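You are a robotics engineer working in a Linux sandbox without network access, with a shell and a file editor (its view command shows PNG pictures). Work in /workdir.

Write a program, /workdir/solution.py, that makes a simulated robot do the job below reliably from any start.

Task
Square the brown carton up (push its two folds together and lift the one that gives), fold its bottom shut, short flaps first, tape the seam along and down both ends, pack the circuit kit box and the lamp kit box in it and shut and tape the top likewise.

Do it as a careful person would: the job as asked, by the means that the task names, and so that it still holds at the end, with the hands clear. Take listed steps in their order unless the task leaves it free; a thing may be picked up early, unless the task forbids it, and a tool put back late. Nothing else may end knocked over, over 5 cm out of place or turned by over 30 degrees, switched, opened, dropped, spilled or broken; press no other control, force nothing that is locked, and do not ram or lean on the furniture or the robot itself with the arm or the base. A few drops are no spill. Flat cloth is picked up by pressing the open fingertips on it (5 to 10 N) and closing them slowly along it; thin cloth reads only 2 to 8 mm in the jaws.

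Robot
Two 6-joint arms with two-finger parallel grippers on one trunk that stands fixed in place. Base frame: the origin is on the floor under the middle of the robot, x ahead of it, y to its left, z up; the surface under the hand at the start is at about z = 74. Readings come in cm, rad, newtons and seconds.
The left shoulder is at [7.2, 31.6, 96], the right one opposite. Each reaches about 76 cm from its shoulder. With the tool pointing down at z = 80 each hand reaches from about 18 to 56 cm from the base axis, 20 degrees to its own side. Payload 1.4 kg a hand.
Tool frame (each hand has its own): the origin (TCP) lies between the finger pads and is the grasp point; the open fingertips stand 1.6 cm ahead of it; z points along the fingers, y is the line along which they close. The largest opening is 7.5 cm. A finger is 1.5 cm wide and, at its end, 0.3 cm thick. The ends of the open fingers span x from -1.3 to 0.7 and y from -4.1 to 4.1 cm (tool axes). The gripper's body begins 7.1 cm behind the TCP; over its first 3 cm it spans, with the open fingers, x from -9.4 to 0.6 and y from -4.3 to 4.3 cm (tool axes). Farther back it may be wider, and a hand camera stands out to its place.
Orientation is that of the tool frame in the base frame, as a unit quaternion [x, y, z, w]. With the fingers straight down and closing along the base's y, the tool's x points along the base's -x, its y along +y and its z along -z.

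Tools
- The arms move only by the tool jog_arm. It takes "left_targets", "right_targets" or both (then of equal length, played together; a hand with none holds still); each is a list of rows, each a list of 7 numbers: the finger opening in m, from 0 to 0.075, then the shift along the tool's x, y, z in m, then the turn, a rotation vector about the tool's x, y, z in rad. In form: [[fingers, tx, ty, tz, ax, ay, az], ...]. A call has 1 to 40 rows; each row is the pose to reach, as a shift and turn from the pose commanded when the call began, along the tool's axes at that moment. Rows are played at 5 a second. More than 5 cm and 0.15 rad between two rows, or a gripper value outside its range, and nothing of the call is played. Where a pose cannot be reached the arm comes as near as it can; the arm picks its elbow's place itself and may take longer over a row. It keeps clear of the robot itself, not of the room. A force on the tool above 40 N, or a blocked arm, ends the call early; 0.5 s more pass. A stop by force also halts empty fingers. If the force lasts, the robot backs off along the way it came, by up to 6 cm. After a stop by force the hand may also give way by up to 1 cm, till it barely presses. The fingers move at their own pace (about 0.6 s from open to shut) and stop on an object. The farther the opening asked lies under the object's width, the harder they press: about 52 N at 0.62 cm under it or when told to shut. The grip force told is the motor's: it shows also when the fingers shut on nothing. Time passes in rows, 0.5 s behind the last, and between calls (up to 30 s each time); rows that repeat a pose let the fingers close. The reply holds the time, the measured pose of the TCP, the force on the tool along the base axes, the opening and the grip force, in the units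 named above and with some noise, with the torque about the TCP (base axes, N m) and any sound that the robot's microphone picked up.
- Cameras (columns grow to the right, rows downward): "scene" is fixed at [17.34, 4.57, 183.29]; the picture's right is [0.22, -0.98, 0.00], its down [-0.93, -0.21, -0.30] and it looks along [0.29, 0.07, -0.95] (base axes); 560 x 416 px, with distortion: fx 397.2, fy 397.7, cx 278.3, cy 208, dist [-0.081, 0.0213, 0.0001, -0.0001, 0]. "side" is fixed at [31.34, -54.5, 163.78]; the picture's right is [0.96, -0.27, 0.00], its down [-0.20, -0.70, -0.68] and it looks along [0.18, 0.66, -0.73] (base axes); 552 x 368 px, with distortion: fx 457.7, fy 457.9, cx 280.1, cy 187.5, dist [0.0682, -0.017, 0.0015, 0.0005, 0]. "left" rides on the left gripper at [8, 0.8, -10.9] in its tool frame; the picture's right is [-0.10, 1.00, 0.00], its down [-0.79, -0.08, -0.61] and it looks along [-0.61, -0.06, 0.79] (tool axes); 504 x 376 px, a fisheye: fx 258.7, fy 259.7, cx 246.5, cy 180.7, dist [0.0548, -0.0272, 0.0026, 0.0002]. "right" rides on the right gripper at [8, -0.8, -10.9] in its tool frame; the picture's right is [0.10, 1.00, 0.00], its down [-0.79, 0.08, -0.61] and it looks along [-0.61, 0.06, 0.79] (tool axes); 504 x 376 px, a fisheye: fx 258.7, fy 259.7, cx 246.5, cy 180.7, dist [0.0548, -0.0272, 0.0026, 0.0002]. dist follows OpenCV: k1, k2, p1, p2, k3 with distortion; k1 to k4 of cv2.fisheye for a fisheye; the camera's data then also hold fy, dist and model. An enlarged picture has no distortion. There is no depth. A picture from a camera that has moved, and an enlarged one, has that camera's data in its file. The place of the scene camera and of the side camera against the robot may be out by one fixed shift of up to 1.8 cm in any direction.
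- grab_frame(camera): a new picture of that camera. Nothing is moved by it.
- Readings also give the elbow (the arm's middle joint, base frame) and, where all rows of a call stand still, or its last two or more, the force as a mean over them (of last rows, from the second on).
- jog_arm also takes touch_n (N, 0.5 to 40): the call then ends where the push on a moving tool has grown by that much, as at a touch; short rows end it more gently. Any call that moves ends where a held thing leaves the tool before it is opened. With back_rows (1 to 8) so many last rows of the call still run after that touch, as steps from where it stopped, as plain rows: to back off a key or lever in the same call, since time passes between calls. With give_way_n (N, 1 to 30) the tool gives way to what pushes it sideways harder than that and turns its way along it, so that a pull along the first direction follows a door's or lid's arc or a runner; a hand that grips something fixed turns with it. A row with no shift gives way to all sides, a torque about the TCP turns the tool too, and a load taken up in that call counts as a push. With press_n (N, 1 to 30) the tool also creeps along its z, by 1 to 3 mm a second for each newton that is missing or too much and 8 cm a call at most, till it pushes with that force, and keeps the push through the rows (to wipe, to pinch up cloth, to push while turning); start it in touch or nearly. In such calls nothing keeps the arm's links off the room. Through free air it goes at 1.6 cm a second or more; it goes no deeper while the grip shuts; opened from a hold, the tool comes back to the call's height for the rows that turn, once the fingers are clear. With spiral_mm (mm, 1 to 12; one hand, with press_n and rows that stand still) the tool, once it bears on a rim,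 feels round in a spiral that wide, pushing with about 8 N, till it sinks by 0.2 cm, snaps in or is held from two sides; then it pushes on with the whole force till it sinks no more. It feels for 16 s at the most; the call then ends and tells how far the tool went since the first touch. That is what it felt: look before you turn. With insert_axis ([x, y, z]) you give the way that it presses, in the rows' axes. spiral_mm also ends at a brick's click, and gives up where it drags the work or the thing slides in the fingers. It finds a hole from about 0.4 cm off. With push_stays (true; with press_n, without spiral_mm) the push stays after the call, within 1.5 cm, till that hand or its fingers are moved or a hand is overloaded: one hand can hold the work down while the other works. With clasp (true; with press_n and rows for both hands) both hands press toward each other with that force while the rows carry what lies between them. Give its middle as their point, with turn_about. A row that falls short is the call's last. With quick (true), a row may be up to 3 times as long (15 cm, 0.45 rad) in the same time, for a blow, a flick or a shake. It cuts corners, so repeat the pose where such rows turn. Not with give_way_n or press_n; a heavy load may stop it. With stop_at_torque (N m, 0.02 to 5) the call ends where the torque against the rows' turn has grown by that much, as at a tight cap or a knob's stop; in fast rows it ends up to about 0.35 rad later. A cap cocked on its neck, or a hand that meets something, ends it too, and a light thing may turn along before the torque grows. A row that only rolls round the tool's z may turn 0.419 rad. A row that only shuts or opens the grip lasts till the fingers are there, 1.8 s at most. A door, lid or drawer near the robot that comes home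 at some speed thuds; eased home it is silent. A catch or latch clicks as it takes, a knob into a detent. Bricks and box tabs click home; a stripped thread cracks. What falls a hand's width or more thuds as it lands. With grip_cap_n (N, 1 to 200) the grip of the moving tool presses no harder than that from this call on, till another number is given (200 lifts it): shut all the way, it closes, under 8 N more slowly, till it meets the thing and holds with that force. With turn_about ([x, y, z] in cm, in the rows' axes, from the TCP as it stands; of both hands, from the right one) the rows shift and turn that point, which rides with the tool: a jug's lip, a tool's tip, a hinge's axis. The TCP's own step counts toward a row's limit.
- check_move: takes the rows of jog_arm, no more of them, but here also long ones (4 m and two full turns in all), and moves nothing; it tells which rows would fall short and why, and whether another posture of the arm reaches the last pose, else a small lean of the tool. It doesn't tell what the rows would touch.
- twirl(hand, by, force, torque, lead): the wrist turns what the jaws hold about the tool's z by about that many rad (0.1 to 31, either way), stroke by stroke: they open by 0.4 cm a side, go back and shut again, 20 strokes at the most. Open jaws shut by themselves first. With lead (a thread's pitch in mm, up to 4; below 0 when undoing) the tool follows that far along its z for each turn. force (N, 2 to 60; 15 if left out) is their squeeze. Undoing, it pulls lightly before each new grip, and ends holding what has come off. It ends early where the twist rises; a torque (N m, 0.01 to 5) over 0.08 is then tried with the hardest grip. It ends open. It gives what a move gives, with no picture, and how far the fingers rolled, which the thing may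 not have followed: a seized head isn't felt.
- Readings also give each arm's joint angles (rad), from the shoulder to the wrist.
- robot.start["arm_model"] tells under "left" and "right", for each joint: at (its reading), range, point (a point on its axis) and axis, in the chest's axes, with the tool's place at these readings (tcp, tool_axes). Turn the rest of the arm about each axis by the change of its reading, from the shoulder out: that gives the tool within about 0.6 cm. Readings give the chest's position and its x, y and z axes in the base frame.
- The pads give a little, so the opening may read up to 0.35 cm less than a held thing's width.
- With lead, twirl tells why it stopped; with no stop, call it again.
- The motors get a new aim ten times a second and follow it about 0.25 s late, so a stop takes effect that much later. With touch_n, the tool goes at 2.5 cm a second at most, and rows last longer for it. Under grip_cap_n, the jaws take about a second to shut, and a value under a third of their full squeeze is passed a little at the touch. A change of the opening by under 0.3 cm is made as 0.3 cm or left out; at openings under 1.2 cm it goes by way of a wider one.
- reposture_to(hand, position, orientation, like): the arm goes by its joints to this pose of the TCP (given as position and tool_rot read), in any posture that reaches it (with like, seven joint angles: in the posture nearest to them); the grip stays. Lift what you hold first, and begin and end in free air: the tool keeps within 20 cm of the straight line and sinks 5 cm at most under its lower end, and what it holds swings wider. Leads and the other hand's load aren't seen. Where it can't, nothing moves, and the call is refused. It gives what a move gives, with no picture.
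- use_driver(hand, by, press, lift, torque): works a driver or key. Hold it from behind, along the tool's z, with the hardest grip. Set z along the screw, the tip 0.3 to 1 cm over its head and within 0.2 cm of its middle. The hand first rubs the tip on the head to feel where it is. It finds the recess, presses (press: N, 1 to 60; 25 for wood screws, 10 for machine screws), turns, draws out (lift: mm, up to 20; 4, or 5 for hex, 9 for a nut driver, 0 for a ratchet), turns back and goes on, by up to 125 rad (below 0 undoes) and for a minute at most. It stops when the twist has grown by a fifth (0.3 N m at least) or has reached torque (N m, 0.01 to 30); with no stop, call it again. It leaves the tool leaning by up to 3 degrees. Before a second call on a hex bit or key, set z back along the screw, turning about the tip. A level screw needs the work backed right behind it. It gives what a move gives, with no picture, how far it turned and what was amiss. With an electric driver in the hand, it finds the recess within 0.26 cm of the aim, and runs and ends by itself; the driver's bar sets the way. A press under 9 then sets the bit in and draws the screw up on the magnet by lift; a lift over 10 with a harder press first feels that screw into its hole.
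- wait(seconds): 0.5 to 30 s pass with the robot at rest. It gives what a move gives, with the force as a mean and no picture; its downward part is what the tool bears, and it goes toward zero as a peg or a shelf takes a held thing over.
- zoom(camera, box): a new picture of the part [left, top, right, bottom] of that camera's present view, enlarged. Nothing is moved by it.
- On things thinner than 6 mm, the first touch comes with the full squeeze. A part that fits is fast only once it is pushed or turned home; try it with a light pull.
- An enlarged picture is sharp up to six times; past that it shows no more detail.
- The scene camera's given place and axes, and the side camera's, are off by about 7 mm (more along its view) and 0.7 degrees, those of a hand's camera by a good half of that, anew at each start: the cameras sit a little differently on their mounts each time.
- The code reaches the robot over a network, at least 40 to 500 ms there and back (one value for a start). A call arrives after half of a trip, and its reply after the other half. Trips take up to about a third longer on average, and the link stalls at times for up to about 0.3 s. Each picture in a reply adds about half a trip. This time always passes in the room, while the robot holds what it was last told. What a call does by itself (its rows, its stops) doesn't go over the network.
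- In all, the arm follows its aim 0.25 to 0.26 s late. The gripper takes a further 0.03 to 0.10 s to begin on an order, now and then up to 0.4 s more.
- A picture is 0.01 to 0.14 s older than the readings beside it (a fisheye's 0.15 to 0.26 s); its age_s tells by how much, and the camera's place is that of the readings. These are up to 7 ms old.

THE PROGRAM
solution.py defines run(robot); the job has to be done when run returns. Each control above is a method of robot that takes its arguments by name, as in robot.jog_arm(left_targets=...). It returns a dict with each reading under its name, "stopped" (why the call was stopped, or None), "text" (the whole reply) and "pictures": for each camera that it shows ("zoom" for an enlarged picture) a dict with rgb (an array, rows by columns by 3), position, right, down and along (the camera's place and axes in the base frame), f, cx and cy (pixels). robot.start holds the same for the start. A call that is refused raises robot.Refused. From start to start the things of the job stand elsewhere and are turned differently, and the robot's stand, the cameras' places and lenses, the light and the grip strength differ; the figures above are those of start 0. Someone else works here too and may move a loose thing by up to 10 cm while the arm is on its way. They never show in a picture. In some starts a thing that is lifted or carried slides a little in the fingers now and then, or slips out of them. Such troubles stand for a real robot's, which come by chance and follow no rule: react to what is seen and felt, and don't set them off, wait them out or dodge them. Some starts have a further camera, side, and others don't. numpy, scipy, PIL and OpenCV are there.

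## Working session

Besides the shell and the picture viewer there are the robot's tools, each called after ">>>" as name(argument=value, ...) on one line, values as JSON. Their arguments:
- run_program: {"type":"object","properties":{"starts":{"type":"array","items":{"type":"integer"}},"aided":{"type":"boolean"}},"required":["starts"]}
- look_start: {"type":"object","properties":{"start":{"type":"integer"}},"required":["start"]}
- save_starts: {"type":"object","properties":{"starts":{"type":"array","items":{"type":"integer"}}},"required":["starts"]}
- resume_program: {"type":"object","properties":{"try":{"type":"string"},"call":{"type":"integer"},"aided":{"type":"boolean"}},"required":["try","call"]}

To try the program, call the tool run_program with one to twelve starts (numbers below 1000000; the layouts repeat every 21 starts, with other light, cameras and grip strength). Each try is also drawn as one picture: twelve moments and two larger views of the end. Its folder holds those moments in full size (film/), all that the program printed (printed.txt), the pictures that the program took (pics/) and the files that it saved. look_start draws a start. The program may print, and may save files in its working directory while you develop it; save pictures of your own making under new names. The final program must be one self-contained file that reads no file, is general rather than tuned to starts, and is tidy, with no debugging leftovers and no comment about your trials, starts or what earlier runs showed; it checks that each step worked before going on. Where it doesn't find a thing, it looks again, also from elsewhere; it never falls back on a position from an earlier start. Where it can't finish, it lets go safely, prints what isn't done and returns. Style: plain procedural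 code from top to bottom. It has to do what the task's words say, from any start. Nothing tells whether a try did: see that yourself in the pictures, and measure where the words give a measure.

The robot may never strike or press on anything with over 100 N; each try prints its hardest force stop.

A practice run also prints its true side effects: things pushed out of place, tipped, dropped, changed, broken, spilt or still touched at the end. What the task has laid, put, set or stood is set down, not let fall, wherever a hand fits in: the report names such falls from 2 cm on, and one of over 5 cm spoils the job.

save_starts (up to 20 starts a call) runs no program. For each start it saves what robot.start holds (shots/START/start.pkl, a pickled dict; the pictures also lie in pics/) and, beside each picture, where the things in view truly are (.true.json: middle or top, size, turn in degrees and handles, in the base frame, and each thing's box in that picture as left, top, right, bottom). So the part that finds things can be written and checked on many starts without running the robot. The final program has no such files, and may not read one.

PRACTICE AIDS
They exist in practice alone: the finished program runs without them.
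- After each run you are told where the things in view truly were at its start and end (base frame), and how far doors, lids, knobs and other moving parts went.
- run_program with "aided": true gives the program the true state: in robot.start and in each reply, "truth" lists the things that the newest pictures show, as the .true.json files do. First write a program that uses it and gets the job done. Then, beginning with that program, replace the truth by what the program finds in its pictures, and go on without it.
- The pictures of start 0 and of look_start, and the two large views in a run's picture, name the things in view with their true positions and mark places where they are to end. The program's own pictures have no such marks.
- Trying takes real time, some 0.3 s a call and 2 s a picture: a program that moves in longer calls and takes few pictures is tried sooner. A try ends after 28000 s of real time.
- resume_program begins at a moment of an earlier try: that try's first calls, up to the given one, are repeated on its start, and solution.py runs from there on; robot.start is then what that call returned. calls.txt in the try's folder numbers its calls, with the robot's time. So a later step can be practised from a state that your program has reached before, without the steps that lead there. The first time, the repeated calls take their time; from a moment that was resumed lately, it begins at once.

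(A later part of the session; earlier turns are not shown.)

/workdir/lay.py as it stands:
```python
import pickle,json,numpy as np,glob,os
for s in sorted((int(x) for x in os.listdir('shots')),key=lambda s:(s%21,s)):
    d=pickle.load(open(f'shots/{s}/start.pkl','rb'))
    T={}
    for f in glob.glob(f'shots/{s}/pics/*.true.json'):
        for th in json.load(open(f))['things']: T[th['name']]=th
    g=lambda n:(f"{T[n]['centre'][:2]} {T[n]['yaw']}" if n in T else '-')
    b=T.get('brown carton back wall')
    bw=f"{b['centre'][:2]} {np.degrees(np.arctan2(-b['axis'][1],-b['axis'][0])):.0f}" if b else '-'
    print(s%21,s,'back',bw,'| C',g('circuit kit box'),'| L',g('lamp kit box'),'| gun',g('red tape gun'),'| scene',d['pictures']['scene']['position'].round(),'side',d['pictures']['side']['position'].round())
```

```bash
cd /workdir && ls old old/b old/src2; cat old/src2/steps.py; sed -n 385,440p runs/037_start2/solution.py; for f in old/e13.py old/b/e27.py old/b/e28.py old/b/e29.py old/b/e42.py; do echo "#### $f"; cat $f; done
```

```text
old:
b
e1.py
e10.py
e11.py
e12.py
e13.py
e14.py
e15.py
e16.py
e17.py
e18.py
e19.py
e2.py
e20.py
e21.py
e22.py
e23.py
e24.py
e25.py
e3.py
e4.py
e5.py
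e6.py
e7.py
e8.py
e9.py
fkcheck.py
src
src2
t1.py

old/b:
e26.py
e27.py
e28.py
e29.py
e30.py
e31.py
e32.py
e33.py
e34.py
e35.py
e36.py
e37.py
e38.py
e39.py
e40.py
e41.py
e42.py
sight_sift.py

old/src2:
ORDER
dev.py
kin.py
motion.py
steps.py
SIDE = {"left": -1, "right": 1}
def gun_at(W,s,h,lean,side=0):
    l=np.radians(lean)
    return W@frame([s,side,h],aimed([0,1,0],[-np.sin(l),0,-np.cos(l)]))
def gun_grasp(p,flip=0,along=-19.5): return frame([along,3.6,0],tool(0,p,180*flip))
def on_flap(W,hand,a,r=5.1,s=1.5):
    a=np.radians(a); k=SIDE[hand]
    return tip(at(W,[s,k*(7.6-r*np.sin(a)+.6*np.cos(a)),.2+r*np.cos(a)+.6*np.sin(a)]),tool(60,45) if k>0 else tool(-60,35))
def on_wall(W,hand,out,h=-2.5,s=3):
    return tip(at(W,[s,SIDE[hand]*(7.6+out),h]),tool(58,22,60) if hand=='right' else tool(-75,10,-90))
def across(W,h,g,s=3.5,f=0):
    T=W@tip([s,0,h],tool(165,35),(.6,0,1.6)); return T,g,lead('left',T,[0,0,-f])
Q=gun_grasp(55)
def gun_way(G,push=(0,0,0)):
    T=G@Q; return T,None,lead('right',T,UP*4.4,at(inv(Q),[-11.5,4.5,0]))+lead('right',T,push,at(inv(Q),[0,0,0]))
def take_gun():
    g=S['truth']['red tape gun']; G=frame(g['centre'],rot("z",g['yaw']))@frame([14.15,-5.2,0]); S['mem']['gun']=G
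    P=G@Q
    move(right=[(frame(UP*12)@P,5),frame(UP*4)@P]); move(right=P,step=1,hold=2); settle('right')
    move(right=(P,0,None),hold=4); show('grip','r')
    move(right=gun_way(frame(UP*10)@G),step=1.5,hold=2); show('lifted','r'); trims('right'); print(ARM['right']['torque'])
def trims(h):
    a=ARM[h]; P,A,T=chain(h,a['q']); tau=np.array([x@(a['torque']+np.cross(T[:3,3]-p,a['force'])/100) for p,x in zip(P,A)])
    print('      dq',f1(np.degrees(a['q']-joints(h,a['sent'])[0])),'trim',f1(np.degrees(a['trim'])),'tau',f1(tau,2))
def gun_true(W):
    g=S['truth']['red tape gun']; c,h=(at(inv(W),p) for p in (g['centre'],g['handles'][0]))
    d=h-c; l=np.degrees(np.arctan2(d[0],d[2]))-9.8; G=gun_at(np.eye(4),0,0,l)
    r=c-at(G,[-14.15,5.2,0]); r[1]=c[1]-d[1]*14.15/9.3
    m=inv(W)@ARM['right']['pose']@inv(Q)
    return f'roller true {f1(r)} l{l:.0f} read {f1(m[:3,3])} l{np.degrees(np.arctan2(-m[0,0],-m[2,0])):.0f}'
def push(W,hand,a,r,s=3):
    T=on_flap(W,hand,a,r,s); n=W[:3,:3]@[0,-SIDE[hand]*np.cos(np.radians(a)),-np.sin(np.radians(a))]
    return T,0,lead(hand,T,n*(a>0)*(25+a/6)/r)
def astride(W,a,r=5.3,s=3,f=None,side=0,g=5.9):
    t=np.radians(a); spot=(.6,g/2+.2,1.6)
    T=W@tip([s,7.6-r*np.sin(t)+.3*np.cos(t),.2+r*np.cos(t)+.3*np.sin(t)],rot("x",-18)@tool(180,55),spot)
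    n=np.array([0,-np.cos(t),-np.sin(t)])*(max(0,a-25)/1.5/r if f is None else f)+[0,-side,0]
    return T,g,lead('right',T,W[:3,:3]@n,spot)
def poke(W,a,r=6.0,s=3):
    t=np.radians(a)
    return tip(at(W,[s,-(7.6-r*np.sin(t)+.5*np.cos(t)),.2+r*np.cos(t)+.5*np.sin(t)]),tool(-62,12+max(a,0)*.35))

def gway(V,s,h,l,fs=0,fh=0): return gun_way(gun_at(V,s,h,l),V[:3,:3]@[fs,0,fh])
def glook(tag,top,cam=None,s=-11,rad=10):
    W=work(top,189)
    if cam: snap(cam,at(W,[s,0,-2]),rad)
    r=ARM['right']; print(f"[{S['n']}] {tag} {gun_true(W)} F{f1(r['force'],0)} c{f1(cframe()[0])} y{cframe()[1]:.0f}")
def gtrue(W):
    g=S['truth']['red tape gun']; c,h=(at(inv(W),p) for p in (g['centre'],g['handles'][0]))
    d=h-c; l=np.degrees(np.arctan2(d[0],d[2]))-9.8; G=gun_at(np.eye(4),0,0,l)
    r=c-at(G,[-14.15,5.2,0]); r[1]=c[1]-d[1]*14.15/9.3; G[:3,3]=r
    return G
    return call("zoom", camera=cam, box=box)["pictures"]["zoom"]
def aimed(z, x):
    z = unit(z); x = unit(np.asarray(x, float) - np.dot(x, z) * z); return np.column_stack([x, np.cross(z, x), z])
def cam_pose(hand, eye, target, roll=0.0):
    s = 1 if hand == "left" else -1
    C = frame([8, 0.8 * s, -10.9], aimed([-0.61, -0.06 * s, 0.79], [-0.1 * s, 1, 0]))
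    z = unit(np.asarray(target, float) - eye)
    return frame(eye, aimed(z, np.cross(UP, z)) @ rot("z", roll)) @ inv(C)
def thing(n):
    t=S['truth'][n]; return frame(t['centre'],rot("z",t['yaw'])),np.array(t['size'])/2
def cframe():
    a,b=S['truth']['brown carton'],S['truth']['brown carton back wall']
    return (np.array(a['centre'])+b['centre'])/2,a['yaw']
def work(z,yaw0):
    c,y=cframe(); y+=180*round((yaw0-y)/180)
    return frame([c[0],c[1],z],rot("z",y))
def ang(n): return S['truth']['brown carton '+n]['now']
def report(tag,h,Ts,gap=0,obst=()):
    print(tag,h[0],'margin',round(min(margin(h,T) for T in Ts)),'clear',round(min(clear(h,T,gap,obst) for T in Ts),1))
def gun_at(W,s,h,lean,side=0):
    l=np.radians(lean)
    return W@frame([s,side,h],aimed([0,1,0],[-np.sin(l),0,-np.cos(l)]))
def gun_grasp(p,flip=0,along=-19.5): return frame([along,3.6,0],tool(0,p,180*flip))
def fold_long(W,W2):
    def A(W,s,h,b,g,x0): return (W@tip([s,7.45-x0,h],rot("x",b)@tool(180,60),np.array([.6,g/2+.15,1.6])),g)
    def B(s,y,h,p=55): return W@tip([s,y,h],tool(8,p),np.array([.6,0,1.6]))
    move(left=[B(-9,-2,6),B(-6,-2,4)],right=[A(W,13,5,30,7.5,1.3),A(W,7,4,30,7.5,1.3)],hold=1)
    move(left=B(-6,-2,-.3),right=A(W,6,-.8,30,7.5,1.3),step=1,hold=2); show('down'); parts()
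    move(right=[A(W,6,h,b,g,x) for h,b,g,x in ((-.8,38,5.5,.8),(-.8,46,3.5,.5),(-.5,48,2.0,.4),(-.2,48,1.3,.4),(0,48,0,.3))],turn=.04,hold=3); show('b'); parts()
    G=inv(W)@ARM['right']['aim']
    move(left=[B(-9,-2,4),B(-16,-2,8),frame([42,22,W[2,3]+8],tool(-60,35))])
    move(right=[blend(W,W2,s)@G for s in np.linspace(0,1,6)],hold=2); settle('right'); show('yawed','r'); snap('scene',W2[:3,3],26); parts()
    W=W2
    def K(s,y,h): return tip(at(W,[s,y,h]),tool(-75,10,-90))
    move(left=[K(5,-14,0),K(5,-9,-2.5)]); move(left=K(5,-7.2,-2.5),step=1,hold=1)
    def O(a,r,b,g,dz=0,s=6):
        a=np.radians(a)
        return (W@tip([s,7.6-r*np.sin(a)+.2*np.cos(a),.2+r*np.cos(a)+.2*np.sin(a)+dz],rot("x",b)@tool(180,60),np.array([.6,-g/2,1.6])),g)
    move(right=[O(50,.5,48,1.2),O(52,1.5,48,2.2),O(56,4.3,48,2.4)],step=.7,hold=1); show('up'); parts()
    move(right=[O(66,4.3,30,3.8),O(76,4.3,10,5)],step=1,turn=.06,hold=1); show('unrolled'); parts()
    move(right=[O(90,4.5,0,5),O(90,4.5,-8,5,-.8)],step=.5,turn=.06,hold=2); show('A down','r'); parts()
    R0=ARM['right']['aim']
    def K(s,y,h): return tip(at(W,[s,y,h]),tool(58,22,60))
    move(right=[frame(W[:3,:3]@[0,2,4])@R0,frame(W[:3,:3]@[0,5,8])@R0,(K(5,13,4),0),K(3.5,10,-3.5),K(3.5,7.3,-3.5)],left=[shifted('left',W[:3,:3]@[0,-4,2]),frame([38,14,W[2,3]+8],tool(-40,35,-30))],hold=1); show('block'); parts()
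    move(left=[H(W,-10.5,11,15,7.5),H(W,-10.5,5,15,7.5)],hold=1)
    move(left=[H(W,-6,5,15,7.5),H(W,-4,4.3,15,7.5),H(W,-3,3.4,12,7.5)],step=1,hold=2); show('B45'); parts()
    move(left=[H(W,-3.4,2,0,7.5)],step=.7,hold=2); settle('left',rounds=1); show('both'); parts()
    move(left=[H(W,-3.4,.5,0,7.5)+(None,)],step=.7,hold=2)
    for i in range(3): settle('left',rounds=1); show('down'); parts()
    move(right=[K(5,12,-2),K(4,18,6)],hold=1); show('alone'); parts(); snap('scene',W[:3,3],22); snap('side',W[:3,3],22)
def H(W,y,h,b,g,s=3.5): return (W@tip([s,y,h],rot("x",b)@tool(160,50),np.array([.6,g/2,1.6])),g)
Q=gun_grasp(55)
def take_gun():
    g=S['truth']['red tape gun']; G=frame(g['centre'],rot("z",g['yaw']))@frame([14.15,-5.2,0]); S['mem']['gun']=G
    P=G@Q
    move(right=[(frame(UP*12)@P,5),frame(UP*4)@P]); move(right=P,step=1,hold=2); settle('right')
#### old/e13.py
def run(robot):
    begin(robot); snap('scene'); S['truth']['brown carton'].update(centre=[44.2,-.6,74.2],yaw=-101); C=carton()@frame([0,0,7.65]); u,v=C[:3,0],C[:3,1]; parts()
    move(left=frame([35,32,103],tool(-20,60)),right=frame([*S['cmd']['right'][:2,3],100],S['cmd']['right'][:3,:3]))
    G=frame([0,-9,7.65],tool(120,0,-90))
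    P=C@frame([0,-9,7.65],rot([1,0,0],-20)@tool(120,0,-90)); back=frame(-v*6+UP*.8)@P
    move(right=[frame([32,-12,102],tool(15,35,-60)),frame(UP*6)@back,back],grip={'right':4},hold=2); show('before','r')
    move(right=P,step=1.5,hold=1); move(right=frame(UP*2)@P,grip={'right':1.5},step=.7,hold=1); parts()
    move(right=frame(UP*6)@P,grip={'right':0},step=1,hold=2); show('pinch','r'); parts()
    D=frame([40,-3,74+12.55],rot(UP,-90)@rot([1,0,0],-90)); C=S['cmd']['right']@inv(G)
    way=[frame(UP*(4*np.sin(np.pi*s)**.5+1.5*s))@blend(C,D,s)@G for s in np.linspace(0.05,1,12)]
    report('turn','right',way)
    move(right=way[:6],hold=1); parts(); move(right=way[6:],hold=2); show('turned','r'); parts(); snap('side',[42,0,86],28)
    move(right=D@G,step=.5,hold=2); show('down','r'); parts()
    move(grip={'right':3},hold=2); move(right=shift('right',[-2,-3,7])); snap('scene',[42,0,90],26); parts()
    C=carton(); c=np.array(S['truth']['brown carton back wall']['centre'])/2+C[:3,3]/2; u=C[:3,0]
    if c[2]<85: c=D[:3,3]; u=D[:3,0]
    c[2]=86.55; print(c,u)
    def P(h,a,r=6):
        n=-u if h=='right' else u; a=np.radians(a)
        return tip(c-n*11+UP*5.05+r*(UP*np.cos(a)+n*np.sin(a))+.5*(UP*np.sin(a)-n*np.cos(a)),aim(n*.5-UP*.866,x=-UP))
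    for h in HANDS: report('fold',h,[P(h,a) for a in (-20,45,90,135)])
    move(**{h:[frame(UP*6)@P(h,-20),P(h,-20)] for h in HANDS},grip={h:0 for h in HANDS})
    for top in (45,90,110,135):
        move(**{h:[P(h,a) for a in np.linspace(0,top,12)] for h in HANDS},hold=2); show(f'to {top}'); parts()
        if top==90: snap('side',c+UP*5,24)
        move(**{h:[P(h,a) for a in np.linspace(top,-5,10)] for h in HANDS},hold=2); parts()
    call('wait',seconds=10); parts()
    snap('scene',c+UP*5,24); snap('side',c+UP*5,24)
#### old/b/e27.py
def run(robot):
    begin(robot); W=frame([43,-9,91.8],rot("z",189))
    def A(W,s,h,b,g,x0): return (W@tip([s,7.45-x0,h],rot("x",b)@tool(180,60),np.array([.6,g/2+.15,1.6])),g)
    move(right=A(W,6,0,54,0,.3),turn=.04,hold=2); settle('right'); show('more','r'); parts()
    move(right=[A(W,6,h,b,g,x) for h,b,g,x in ((0,40,0,.3),(.2,28,0,.3),(.3,26,3,1.2),(5,26,3.5,3.5),(9,26,3.5,5.5))],step=1.5,turn=.08,hold=1); show('out','r'); parts()
    W=work(91.8,189); print(W[:3,3])
    def K(s,y,h): return tip(at(W,[s,y,h]),tool(-75,10,-90))
    def P(a,r=5.5,s=3):
        a=np.radians(a); return (tip(at(W,[s,7.6-r*np.sin(a)+.6*np.cos(a),.2+r*np.cos(a)+.6*np.sin(a)]),tool(60,45)),0)
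    move(left=[K(3,-14,0),K(3,-10,-2.5)],right=[(frame(UP*5)@P(0)[0],0),P(0)]); move(left=K(3,-7.6,-2.5),right=P(15),step=1,hold=1); show('start'); parts()
    for a in (25,35,45,55,70,90):
        move(right=P(a),step=.7,hold=1); show(f'a{a}'); parts()
    settle('right',rounds=2); show('down'); parts(); snap('scene',W[:3,3],22)
#### old/b/e28.py
def run(robot):
    begin(robot); W=work(91.8,189); S['mem']['W']=W
    up=lambda T,h: (frame(UP*h)@T[0],)+T[1:]
    move(left=[on_wall(W,'left',6,0),on_wall(W,'left',2.5,-1.5)],right=[up(astride(W,0),5),astride(W,0)]); move(left=on_wall(W,'left',0,-1.5),right=astride(W,15),step=1,hold=1); show('start'); parts()
    move(right=[astride(W,a) for a in (30,45,60,75)]+[astride(W,90,f=12)],step=.8,hold=1); show('A down'); parts(); trims('right')
    move(left=[on_wall(W,'left',3,-1.5),on_flap(W,'left',-25,6,3),on_flap(W,'left',-12,6,3)],hold=1); show('start'); parts()
    for way,side in (((0,15,30),4),((45,60),2),((75,90),0)):
        move(left=[push(W,'left',a,6-a/150) for a in way],right=astride(W,90,f=12,side=side),step=.8,hold=1); show('push'); parts(); trims('left'); trims('right')
    if min(ang('front bottom flap'),ang('back bottom flap'))<75 and 'seen' in S and S['last']['text']: return
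    move(left=[on_flap(W,'left',a) for a in (70,50,30)]+[across(W,9,7.5),across(W,6,7.5)],right=[astride(W,a,f=0) for a in (70,50,30)]+[on_wall(W,'right',5,8),on_wall(W,'right',10,8)],hold=1); show('over'); parts()
    W=work(91.8,189); S['mem']['W']=W; settle('left')
    move(left=[across(W,3.8,7.5),across(W,2.2,5.6,f=8),across(W,.5,4.8,f=14)],step=.8,hold=2); show('landed','l'); parts(); trims('left')
    settle('left',rounds=1); show('held','l'); parts(); trims('left'); snap('scene',W[:3,3],18)
    if min(ang('front bottom flap'),ang('back bottom flap'))<75 and S['last']['text']: return
    take_gun()
    W=work(92.3,189); S['mem']['W']=W
    move(right=[gun_way(T@inv(Q)) for T in swing('right',ARM['right']['aim'],gun_at(W,-15,4,40,8)@Q)]+[gun_way(gun_at(W,-15,0,34)),gun_way(gun_at(W,-14.5,-2,25))],hold=2); show('ready'); trims('right')
    snap('scene',at(W,[-10,0,6]),22); print(gun_true(W)); parts(); snap('side',at(W,[-12,0,0]),12); snap('right')
#### old/b/e29.py
def run(robot):
    begin(robot); W=work(91.8,189); S['mem']['W']=W
    move(left=[on_wall(W,'left',3,-1.5),poke(W,-25),poke(W,-10)],hold=1); settle('left'); show('start'); parts()
    for a,side in ((10,4),(25,4),(40,3),(55,2),(70,1),(88,0)):
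        T=poke(W,a,6-a/150)
        move(left=(T,0,None),right=astride(W,90,f=12,side=side),step=.8,hold=1); settle('left',rounds=2,within=.3); show('push'); parts(); trims('left')
    if min(ang('front bottom flap'),ang('back bottom flap'))<75 and 'seen' in S and S['last']['text']: return
    move(left=[on_flap(W,'left',a) for a in (70,50,30)]+[across(W,9,7.5),across(W,6,7.5)],right=[astride(W,a,f=0) for a in (70,50,30)]+[on_wall(W,'right',5,8),on_wall(W,'right',10,8)],hold=1); show('over'); parts()
    W=work(91.8,189); S['mem']['W']=W; settle('left')
    move(left=[across(W,3.8,7.5),across(W,2.2,5.6,f=8),across(W,.5,4.8,f=14)],step=.8,hold=2); show('landed','l'); parts(); trims('left')
    settle('left',rounds=1); show('held','l'); parts(); trims('left'); snap('scene',W[:3,3],18)
    if min(ang('front bottom flap'),ang('back bottom flap'))<75 and S['last']['text']: return
    take_gun()
    W=work(92.3,189); S['mem']['W']=W
    move(right=[gun_way(T@inv(Q)) for T in swing('right',ARM['right']['aim'],gun_at(W,-15,4,40,8)@Q)]+[gun_way(gun_at(W,-15,0,34)),gun_way(gun_at(W,-14.5,-2,25))],hold=2); show('ready'); trims('right')
    snap('scene',at(W,[-10,0,6]),22); print(gun_true(W)); parts(); snap('side',at(W,[-12,0,0]),12); snap('right')
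#### old/b/e42.py
def clasp(W, s, z, out=0.0, force=0.0):
    return {hand: (W @ tip([s, k * (7.7 + out), z - W[2, 3]], tool(-125 * k, 30, 62 * k)), 0.0, -k * force * W[:3, 1]) for hand, k in zip(HANDS, (-1, 1))}
def both(ways):
    return {hand: [way[hand] for way in ways] for hand in HANDS}
def tell(tag,W):
    T=S['truth']; a,b=T['brown carton'],T['brown carton back wall']; L,R=ARM['left'],ARM['right']
    print(S['n'],tag,'tips',[f1(at(inv(W)@x['pose'],[-.3,0,1.6])+[0,0,W[2,3]]) for x in (L,R)],'walls',a['centre'],b['centre'],'ax',b['axis'],'z',a['foot_top_z'],'F',f1(L['force'],0),f1(R['force'],0))
def run(robot):
    begin(robot); snap('scene'); W=work(91.9,189); F=12; print(W[:3,3]); parts()
    a=clasp(W,-3,83.4,3); move(**{h:[(T,0) for T in swing(h,ARM[h]['aim'],frame(8*UP)@a[h][0],6)]+[a[h]] for h in HANDS},fresh=True)
    print('margin',[(a[h][0][:3,:3].T@W[:3,1],clear(h,a[h][0],0),(balls(h,a[h][0],0)[:,2]-balls(h,a[h][0],0)[:,3])[-7]) for h in HANDS])
    move(**both([clasp(W,-3,83.4,1)]),hold=1,fresh=True); settle(*HANDS,rounds=1,within=.3)
    move(**both([clasp(W,-3,83.4,0),clasp(W,-3,83.4,0,F)]),step=.6,hold=2); tell('clasped',W)
    for i,(s,z) in enumerate(((-2,86),(-2,89),(-3,92.5),(-6,92.5),(-6,92.5),(-2,89.5),(2,87),(5,84.5),(6,82.8))):
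        move(**both([clasp(W,s,z,0,F)]),step=.6,hold=1); 
        if i%2==0 or i==3: snap('side',at(W,[0,0,-6]),26)
        tell('up',W)
    move(**both([clasp(W,6,82.4,0,F),clasp(W,6,82.4,0,0),clasp(W,6,82.4,3)]),step=.6); snap('scene',at(W,[0,0,-6]),26); tell('end',W); parts()
```

```bash
cd /workdir && for f in old/e4.py old/e6.py old/e7.py old/e11.py; do echo "#### $f"; cat $f; done; cat dry.py; python3 lay.py
```

```text
#### old/e4.py
def run(robot):
    begin(robot)
    RL=tool(-45,50); RR=tool(45,50)
    move(left=tip([47,20,88],RL),right=tip([42,-22,88],RR),grip=dict(left=0,right=0))
    snap('scene',[47,0,76],30)
    c=S['truth']['brown carton']; o=np.array(c['centre'][:2]+[74.]); u=heading(c['yaw'],0); v=np.cross(UP,u)
    print(o,u)
    for yl,yr,rl,rr in ((-45,45,-90,90),):
        RL=tool(c['yaw']+35,48,-60); RR=tool(c['yaw']+180-25,48,70)
        a,b=tip(o-13.5*u+[0,0,3],RL),tip(o+28.5*u+[0,0,3],RR)
        for n in ('circuit kit box','red tape gun'):
            t=S['truth'].get(n)
            if t: print(n,[gap_to(balls(h,frame([0,0,-3])@T,0),frame(t['centre'],rot(UP,t['yaw'])),np.array(t['size'])/2).min() for h,T in zip(HANDS,(a,b))])
        move(left=frame([0,0,8])@a,right=frame([0,0,8])@b)
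        move(left=a,right=b,step=1.5,hold=1)
        for h in HANDS: land(h); jshow('land',h)
        snap('left',o-11*u,6);snap('right',o+26*u,6);snap('scene',[47,0,76],30)
#### old/e6.py
def run(robot):
    begin(robot)
    o=np.array([48,4.7,74.]); u=heading(-104,0)
    snap('scene')
    L0,R0=S['cmd']['left'].copy(),S['cmd']['right'].copy()
    for hl,hr in ((0.1,0.5),(0.1,0.75),(0.3,0.6),(0.1,1.0)):
        move(left=frame(1.*u+[0,0,hl])@L0,right=frame(-1.*u+[0,0,hr])@R0,step=0.5,hold=1)
        settle(dict(left=L0[:3,3]+1.*u+[0,0,hl],right=R0[:3,3]-1.*u+[0,0,hr]))
        move(left=shift('left',1.6*u),right=shift('right',-1.6*u),step=0.4,hold=3); show(f'{hl} {hr} meet {wall()}')
        snap('right',o+26*u,3);snap('scene')
        for k in range(4):
            r=move(left=shift('left',1.6*u+[-.6,0,.9]),right=shift('right',-1.6*u+[0.3,0,1.2]),step=0.4,hold=3)
            if wall()[0][0]>8 or r['stopped'] or np.linalg.norm(S['force']['right'])>28: break
        show(f'push {wall()}')
        if wall()[0][0]>8: break
        move(left=frame(1.5*u+[0,0,hl])@L0,right=frame(-1.5*u+[0,0,hr])@R0,step=0.5,hold=1)
        move(left=frame([0,0,hl])@L0,right=frame([0,0,hr])@R0,step=0.5,hold=1)
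#### old/e7.py
def run(robot):
    begin(robot); S['n']=46
    c=-104; RL=tool(c+35,48,-60); RR=tool(c+180-25,48,70)
    S['cmd']={'left':frame(S['pose']['left'][:3,3]-[2.0,5.9,-2.7],RL),'right':frame(S['pose']['right'][:3,3]-[-.5,-5.8,-3.6],RR)}
    u=heading(-97,0)
    snap('scene'); call('wait',seconds=2); parts()
    R0=S['cmd']['right'].copy(); L0=S['cmd']['left'].copy()
    for a,rel in ((20,0.1),(35,.4),(50,.55),(70,.6),(90,.6),(110,.6)):
        r=np.radians(a); r0=np.radians(10)
        d=-u*15*(np.cos(r0)-np.cos(r))+UP*15*(np.sin(r)-np.sin(r0))
        move(right=frame(d+rel*np.array([-.5,-5.8,-3.6]))@R0,left=frame(rel*np.array([2,5.9,-2.7]))@L0,step=.7,hold=2); show(f'a{a}'); parts()
        if a in(35,70,110): snap('scene',[47,0,80],28); snap('side',[47,0,80],28)
    move(right=shift('right',u*14+UP*2),step=1,hold=2); show('rel'); parts()
    call('wait',seconds=5); parts()
    snap('scene',[47,0,80],28); snap('side',[47,0,80],28)
#### old/e11.py
def run(robot):
    begin(robot); snap('scene'); C=carton(); u=C[:3,0]; parts()
    move(left=shift('left',[0,5,14])); parts()
    R0=S['cmd']['right'].copy(); a0=np.radians(106)
    def P(a): a=np.radians(a); return frame(15*(np.cos(a)-np.cos(a0))*u+(15*(np.sin(a)-np.sin(a0))-.3)*UP)@R0
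    for a in (120,135,150,160):
        move(right=P(a),step=1,hold=2); show(f'a{a}','r'); parts()
    snap('scene',[47,5,80],28)
    for a in (150,135,120,105):
        move(right=frame(UP*(160-a)*.04)@P(a),step=1,hold=2); show(f'a{a}','r'); parts()
    move(right=shift('right',[0,0,6])); parts(); call('wait',seconds=10); parts()
    snap('scene',[47,5,80],28)
import runpy,numpy as np,pickle,json,glob,os,sys,builtins
os.makedirs('/tmp/dry',exist_ok=True); os.chdir('/tmp/dry'); open('log.txt','w').close(); open('states.pkl','w').close()
g={}; exec(open('/workdir/solution.py').read(),g)
st=sys.argv[1]
start=pickle.load(open(f'/workdir/shots/{st}/start.pkl','rb'))
start['truth']=[t for f in glob.glob(f'/workdir/shots/{st}/pics/*.true.json') for t in json.load(open(f))['things']]
class Fake:
    class Refused(Exception): pass
    def __getattr__(s,n):
        def f(**k):
            out={}
            for h,a in g['ARM'].items():
                T=a['sent']
                if h+'_targets' in k:
                    rows=np.array([[0]*7]+k[h+'_targets']); Ds=[g['twist'](np.r_[r[1:4]*100,r[4:]]) for r in rows]; T=T@Ds[-1]
                    for A,B in zip(Ds,Ds[1:]):
                        d,an=g['apart'](A,B)
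                        if d>5 or an>.15: builtins.print('!! row too long',g['S']['n'],h,round(d,1),round(an,2))
                out.update({h+'_position':T[:3,3],h+'_tool_rot':g['Rotation'].from_matrix(T[:3,:3]).as_quat(),h+'_finger_gap':a['grip']})
            return {**out,**{k:v for k,v in start.items() if 'joint' in k or 'force' in k},'stopped':None,'text':'','pictures':{**start['pictures'],'zoom':start['pictures']['scene']}}
        return f
r=Fake(); r.start=start
g['print']=lambda *a: builtins.print(*a) if str(a[0]).startswith('!!') or 'margin' in map(str,a) else None
g['run'](r); builtins.print('dry ok, calls to',g['S']['n'])
0 0 back [45.9, -5.5] 5 | C [64.4, 25.7] -12.0 | L [55.4, 38.9] -149.0 | gun [53.9, -28.1] 21.0 | scene [ 17.   5. 183.] side [ 31. -54. 164.]
0 21 back [45.9, -5.5] 5 | C [64.4, 25.7] -12.0 | L [55.4, 38.9] -149.0 | gun [53.9, -28.1] 21.0 | scene [ 29.  42. 176.] side [ 30. -56. 140.]
1 1 back [57.5, -23.0] 31 | C [51.2, 13.3] 169.0 | L [48.2, 24.9] 20.0 | gun [58.6, -46.1] 10.0 | scene [ 30.   1. 185.] side [ 84. -62. 154.]
1 22 back [57.5, -23.0] 31 | C [51.1, 13.4] 169.0 | L [48.2, 24.9] 20.0 | gun - | scene [ 25.  22. 178.] side [ 30. -69. 143.]
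2 2 back [44.3, -9.8] -14 | C [49.1, 32.3] 18.0 | L [45.8, 46.6] -130.0 | gun [54.0, -29.7] 16.0 | scene [ 18.   9. 185.] side [  9.  69. 159.]
2 23 back [44.3, -9.8] -14 | C [49.1, 32.3] 18.0 | L [45.8, 46.6] -130.0 | gun [54.0, -29.7] 16.0 | scene [ 22.  24. 185.] side [ 78.  80. 145.]
2 5000 back [44.3, -9.8] -14 | C [49.1, 32.4] 18.0 | L [45.8, 46.6] -130.0 | gun [54.0, -29.7] 16.0 | scene [ 17.   4. 184.] side [ 79. -52. 156.]
3 3 back [47.0, -5.5] -0 | C [49.5, 28.0] 2.0 | L [50.0, 35.8] 173.0 | gun [50.4, -29.6] 10.0 | scene [ 32.   8. 188.] side [ 85. -90. 172.]
3 5001 back [47.0, -5.5] -0 | C [49.5, 28.0] 2.0 | L [50.0, 35.8] 173.0 | gun [50.4, -29.6] 10.0 | scene [ 33.  22. 180.] side [ -5.  73. 190.]
4 4 back [44.2, -14.6] -26 | C [52.8, 20.5] -151.0 | L [56.5, 34.1] 31.0 | gun [49.3, -39.7] 13.0 | scene [  8.  12. 217.] side [ 26. -48. 170.]
4 5002 back [44.2, -14.5] -26 | C [52.8, 20.5] -151.0 | L [56.5, 34.2] 31.0 | gun [49.3, -39.7] 13.0 | scene [ 26.   1. 186.] side [ 40. -57. 166.]
5 5 back [46.0, -14.7] -10 | C [50.2, 19.4] 28.0 | L [59.8, 35.2] 144.0 | gun [54.3, -36.6] 35.0 | scene [  2. -19. 210.] side [ 60. -67. 149.]
5 5003 back [46.0, -14.7] -10 | C [50.2, 19.4] 28.0 | L [59.8, 35.2] 144.0 | gun [54.3, -36.6] 35.0 | scene [ 15.  15. 180.] side [ 84. -59. 147.]
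6 6 back [52.0, -0.5] -0 | C [57.8, 31.5] -2.0 | L [50.6, 43.7] -52.0 | gun [55.4, -24.6] 10.0 | scene [ 38.  23. 180.] side [ 34. -42. 153.]
7 7 back [52.0, -10.5] -0 | C [60.1, 20.4] -3.0 | L [52.5, 42.1] 51.0 | gun - | scene [ 31.  38. 178.] side [ 27. -87. 161.]
8 8 back [61.6, 9.1] 66 | C [43.7, 34.5] -5.0 | L [50.2, 45.1] -23.0 | gun [53.6, -20.3] -6.0 | scene [ 15.  32. 174.] side [ 42. -50. 142.]
9 9 back [42.0, -15.5] -0 | C [49.9, 18.2] 165.0 | L [42.0, 35.9] -128.0 | gun [45.4, -39.6] 10.0 | scene [ 28.  13. 179.] side [ 67. -50. 154.]
10 10 back [51.8, -12.2] 8 | C [64.0, 23.0] 174.0 | L [50.5, 36.1] 179.0 | gun - | scene [ 31.  29. 178.] side [ 17. -55. 141.]
11 11 back [53.6, -6.7] 3 | C [38.2, 38.4] 106.0 | L [48.8, 43.9] 90.0 | gun [47.9, -25.8] -13.0 | scene [ 27.  26. 183.] side [  6. -43. 161.]
12 12 back [46.0, -4.7] -16 | C [46.3, 26.7] 0.0 | L [38.3, 41.5] -58.0 | gun [45.9, -27.6] 20.0 | scene [ 18.  29. 175.] side [ 13. -44. 160.]
13 13 back [47.0, -10.5] -0 | C [49.5, 23.0] 2.0 | L [50.4, 36.1] 103.0 | gun [50.4, -34.6] 10.0 | scene [ 33.   3. 179.] side [ 16. -65. 190.]
14 14 back [46.9, -30.8] -23 | C [65.9, 0.2] -42.0 | L [78.3, 13.1] -180.0 | gun [36.8, -47.4] -24.0 | scene [ 57.  35. 182.] side [109.  -0. 167.]
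14 35 back [46.9, -30.8] -23 | C [65.9, 0.2] -42.0 | L [78.3, 13.1] -180.0 | gun [36.8, -47.4] -24.0 | scene [ 60.  33. 182.] side [122.   5. 154.]
14 77777 back [46.9, -30.8] -23 | C [65.9, 0.2] -42.0 | L [78.3, 13.1] -180.0 | gun [36.8, -47.4] -24.0 | scene [ 53.  30. 184.] side [ 46.  78. 150.]
15 15 back [47.8, -6.3] -3 | C [54.5, 28.0] 2.0 | L [48.9, 42.4] 40.0 | gun - | scene [ 38.   7. 182.] side [ 23.  74. 159.]
15 77778 back [47.8, -6.3] -3 | C [54.5, 28.0] 2.0 | L [48.9, 42.4] 40.0 | gun - | scene [ 37.  16. 179.] side [ 29. -68. 179.]
16 16 back [41.2, -30.5] -27 | C [67.2, -8.7] -42.0 | L [73.8, 2.8] 123.0 | gun [34.3, -50.8] -15.0 | scene [ 61.   8. 174.] side [ 30. -64. 157.]
16 37 back [41.2, -30.5] -27 | C [67.2, -8.7] -42.0 | L [73.8, 2.8] 123.0 | gun [34.3, -50.8] -15.0 | scene [ 38.   6. 174.] side [ 82.  44. 147.]
16 100 back [41.2, -30.5] -27 | C [67.2, -8.7] -42.0 | L [73.8, 2.8] 123.0 | gun [34.3, -50.8] -15.0 | scene [ 43.  38. 214.] side [ 92.  33. 165.]
17 17 back [46.2, -16.8] -20 | C [51.2, 17.5] -10.0 | L [61.5, 29.9] 146.0 | gun [55.3, -38.6] 15.0 | scene [ 47.   7. 180.] side [ 10. -36. 164.]
17 101 back [46.2, -16.9] -20 | C [51.2, 17.5] -10.0 | L [61.5, 29.9] 146.0 | gun [55.3, -38.7] 15.0 | scene [ 12.   6. 180.] side [ 55. -76. 146.]
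18 18 back [39.4, 4.7] -34 | C [41.7, 37.4] -15.0 | L [47.3, 52.9] -13.0 | gun [53.3, -19.6] 31.0 | scene [ 39.  28. 181.] side [ -8.  81. 188.]
18 102 back [39.4, 4.7] -34 | C [41.7, 37.4] -15.0 | L [47.3, 52.9] -13.0 | gun [53.3, -19.6] 31.0 | scene [ 21.  24. 178.] side [ 20. -49. 190.]
19 19 back [49.8, -15.8] -1 | C [52.8, 17.5] -11.0 | L [46.7, 32.1] -36.0 | gun [57.6, -34.8] 24.0 | scene [ 30. -30. 180.] side [ 19.  67. 157.]
19 103 back [49.8, -15.8] -1 | C [52.8, 17.5] -11.0 | L [46.7, 32.1] -36.0 | gun [57.6, -34.8] 24.0 | scene [ 23. -17. 182.] side [ 20.  64. 160.]
20 104 back [49.3, -6.1] -9 | C [59.6, 29.6] 12.0 | L [44.2, 47.2] -91.0 | gun [56.6, -28.1] 25.0 | scene [ 38.  24. 182.] side [ 15. -55. 187.]
```

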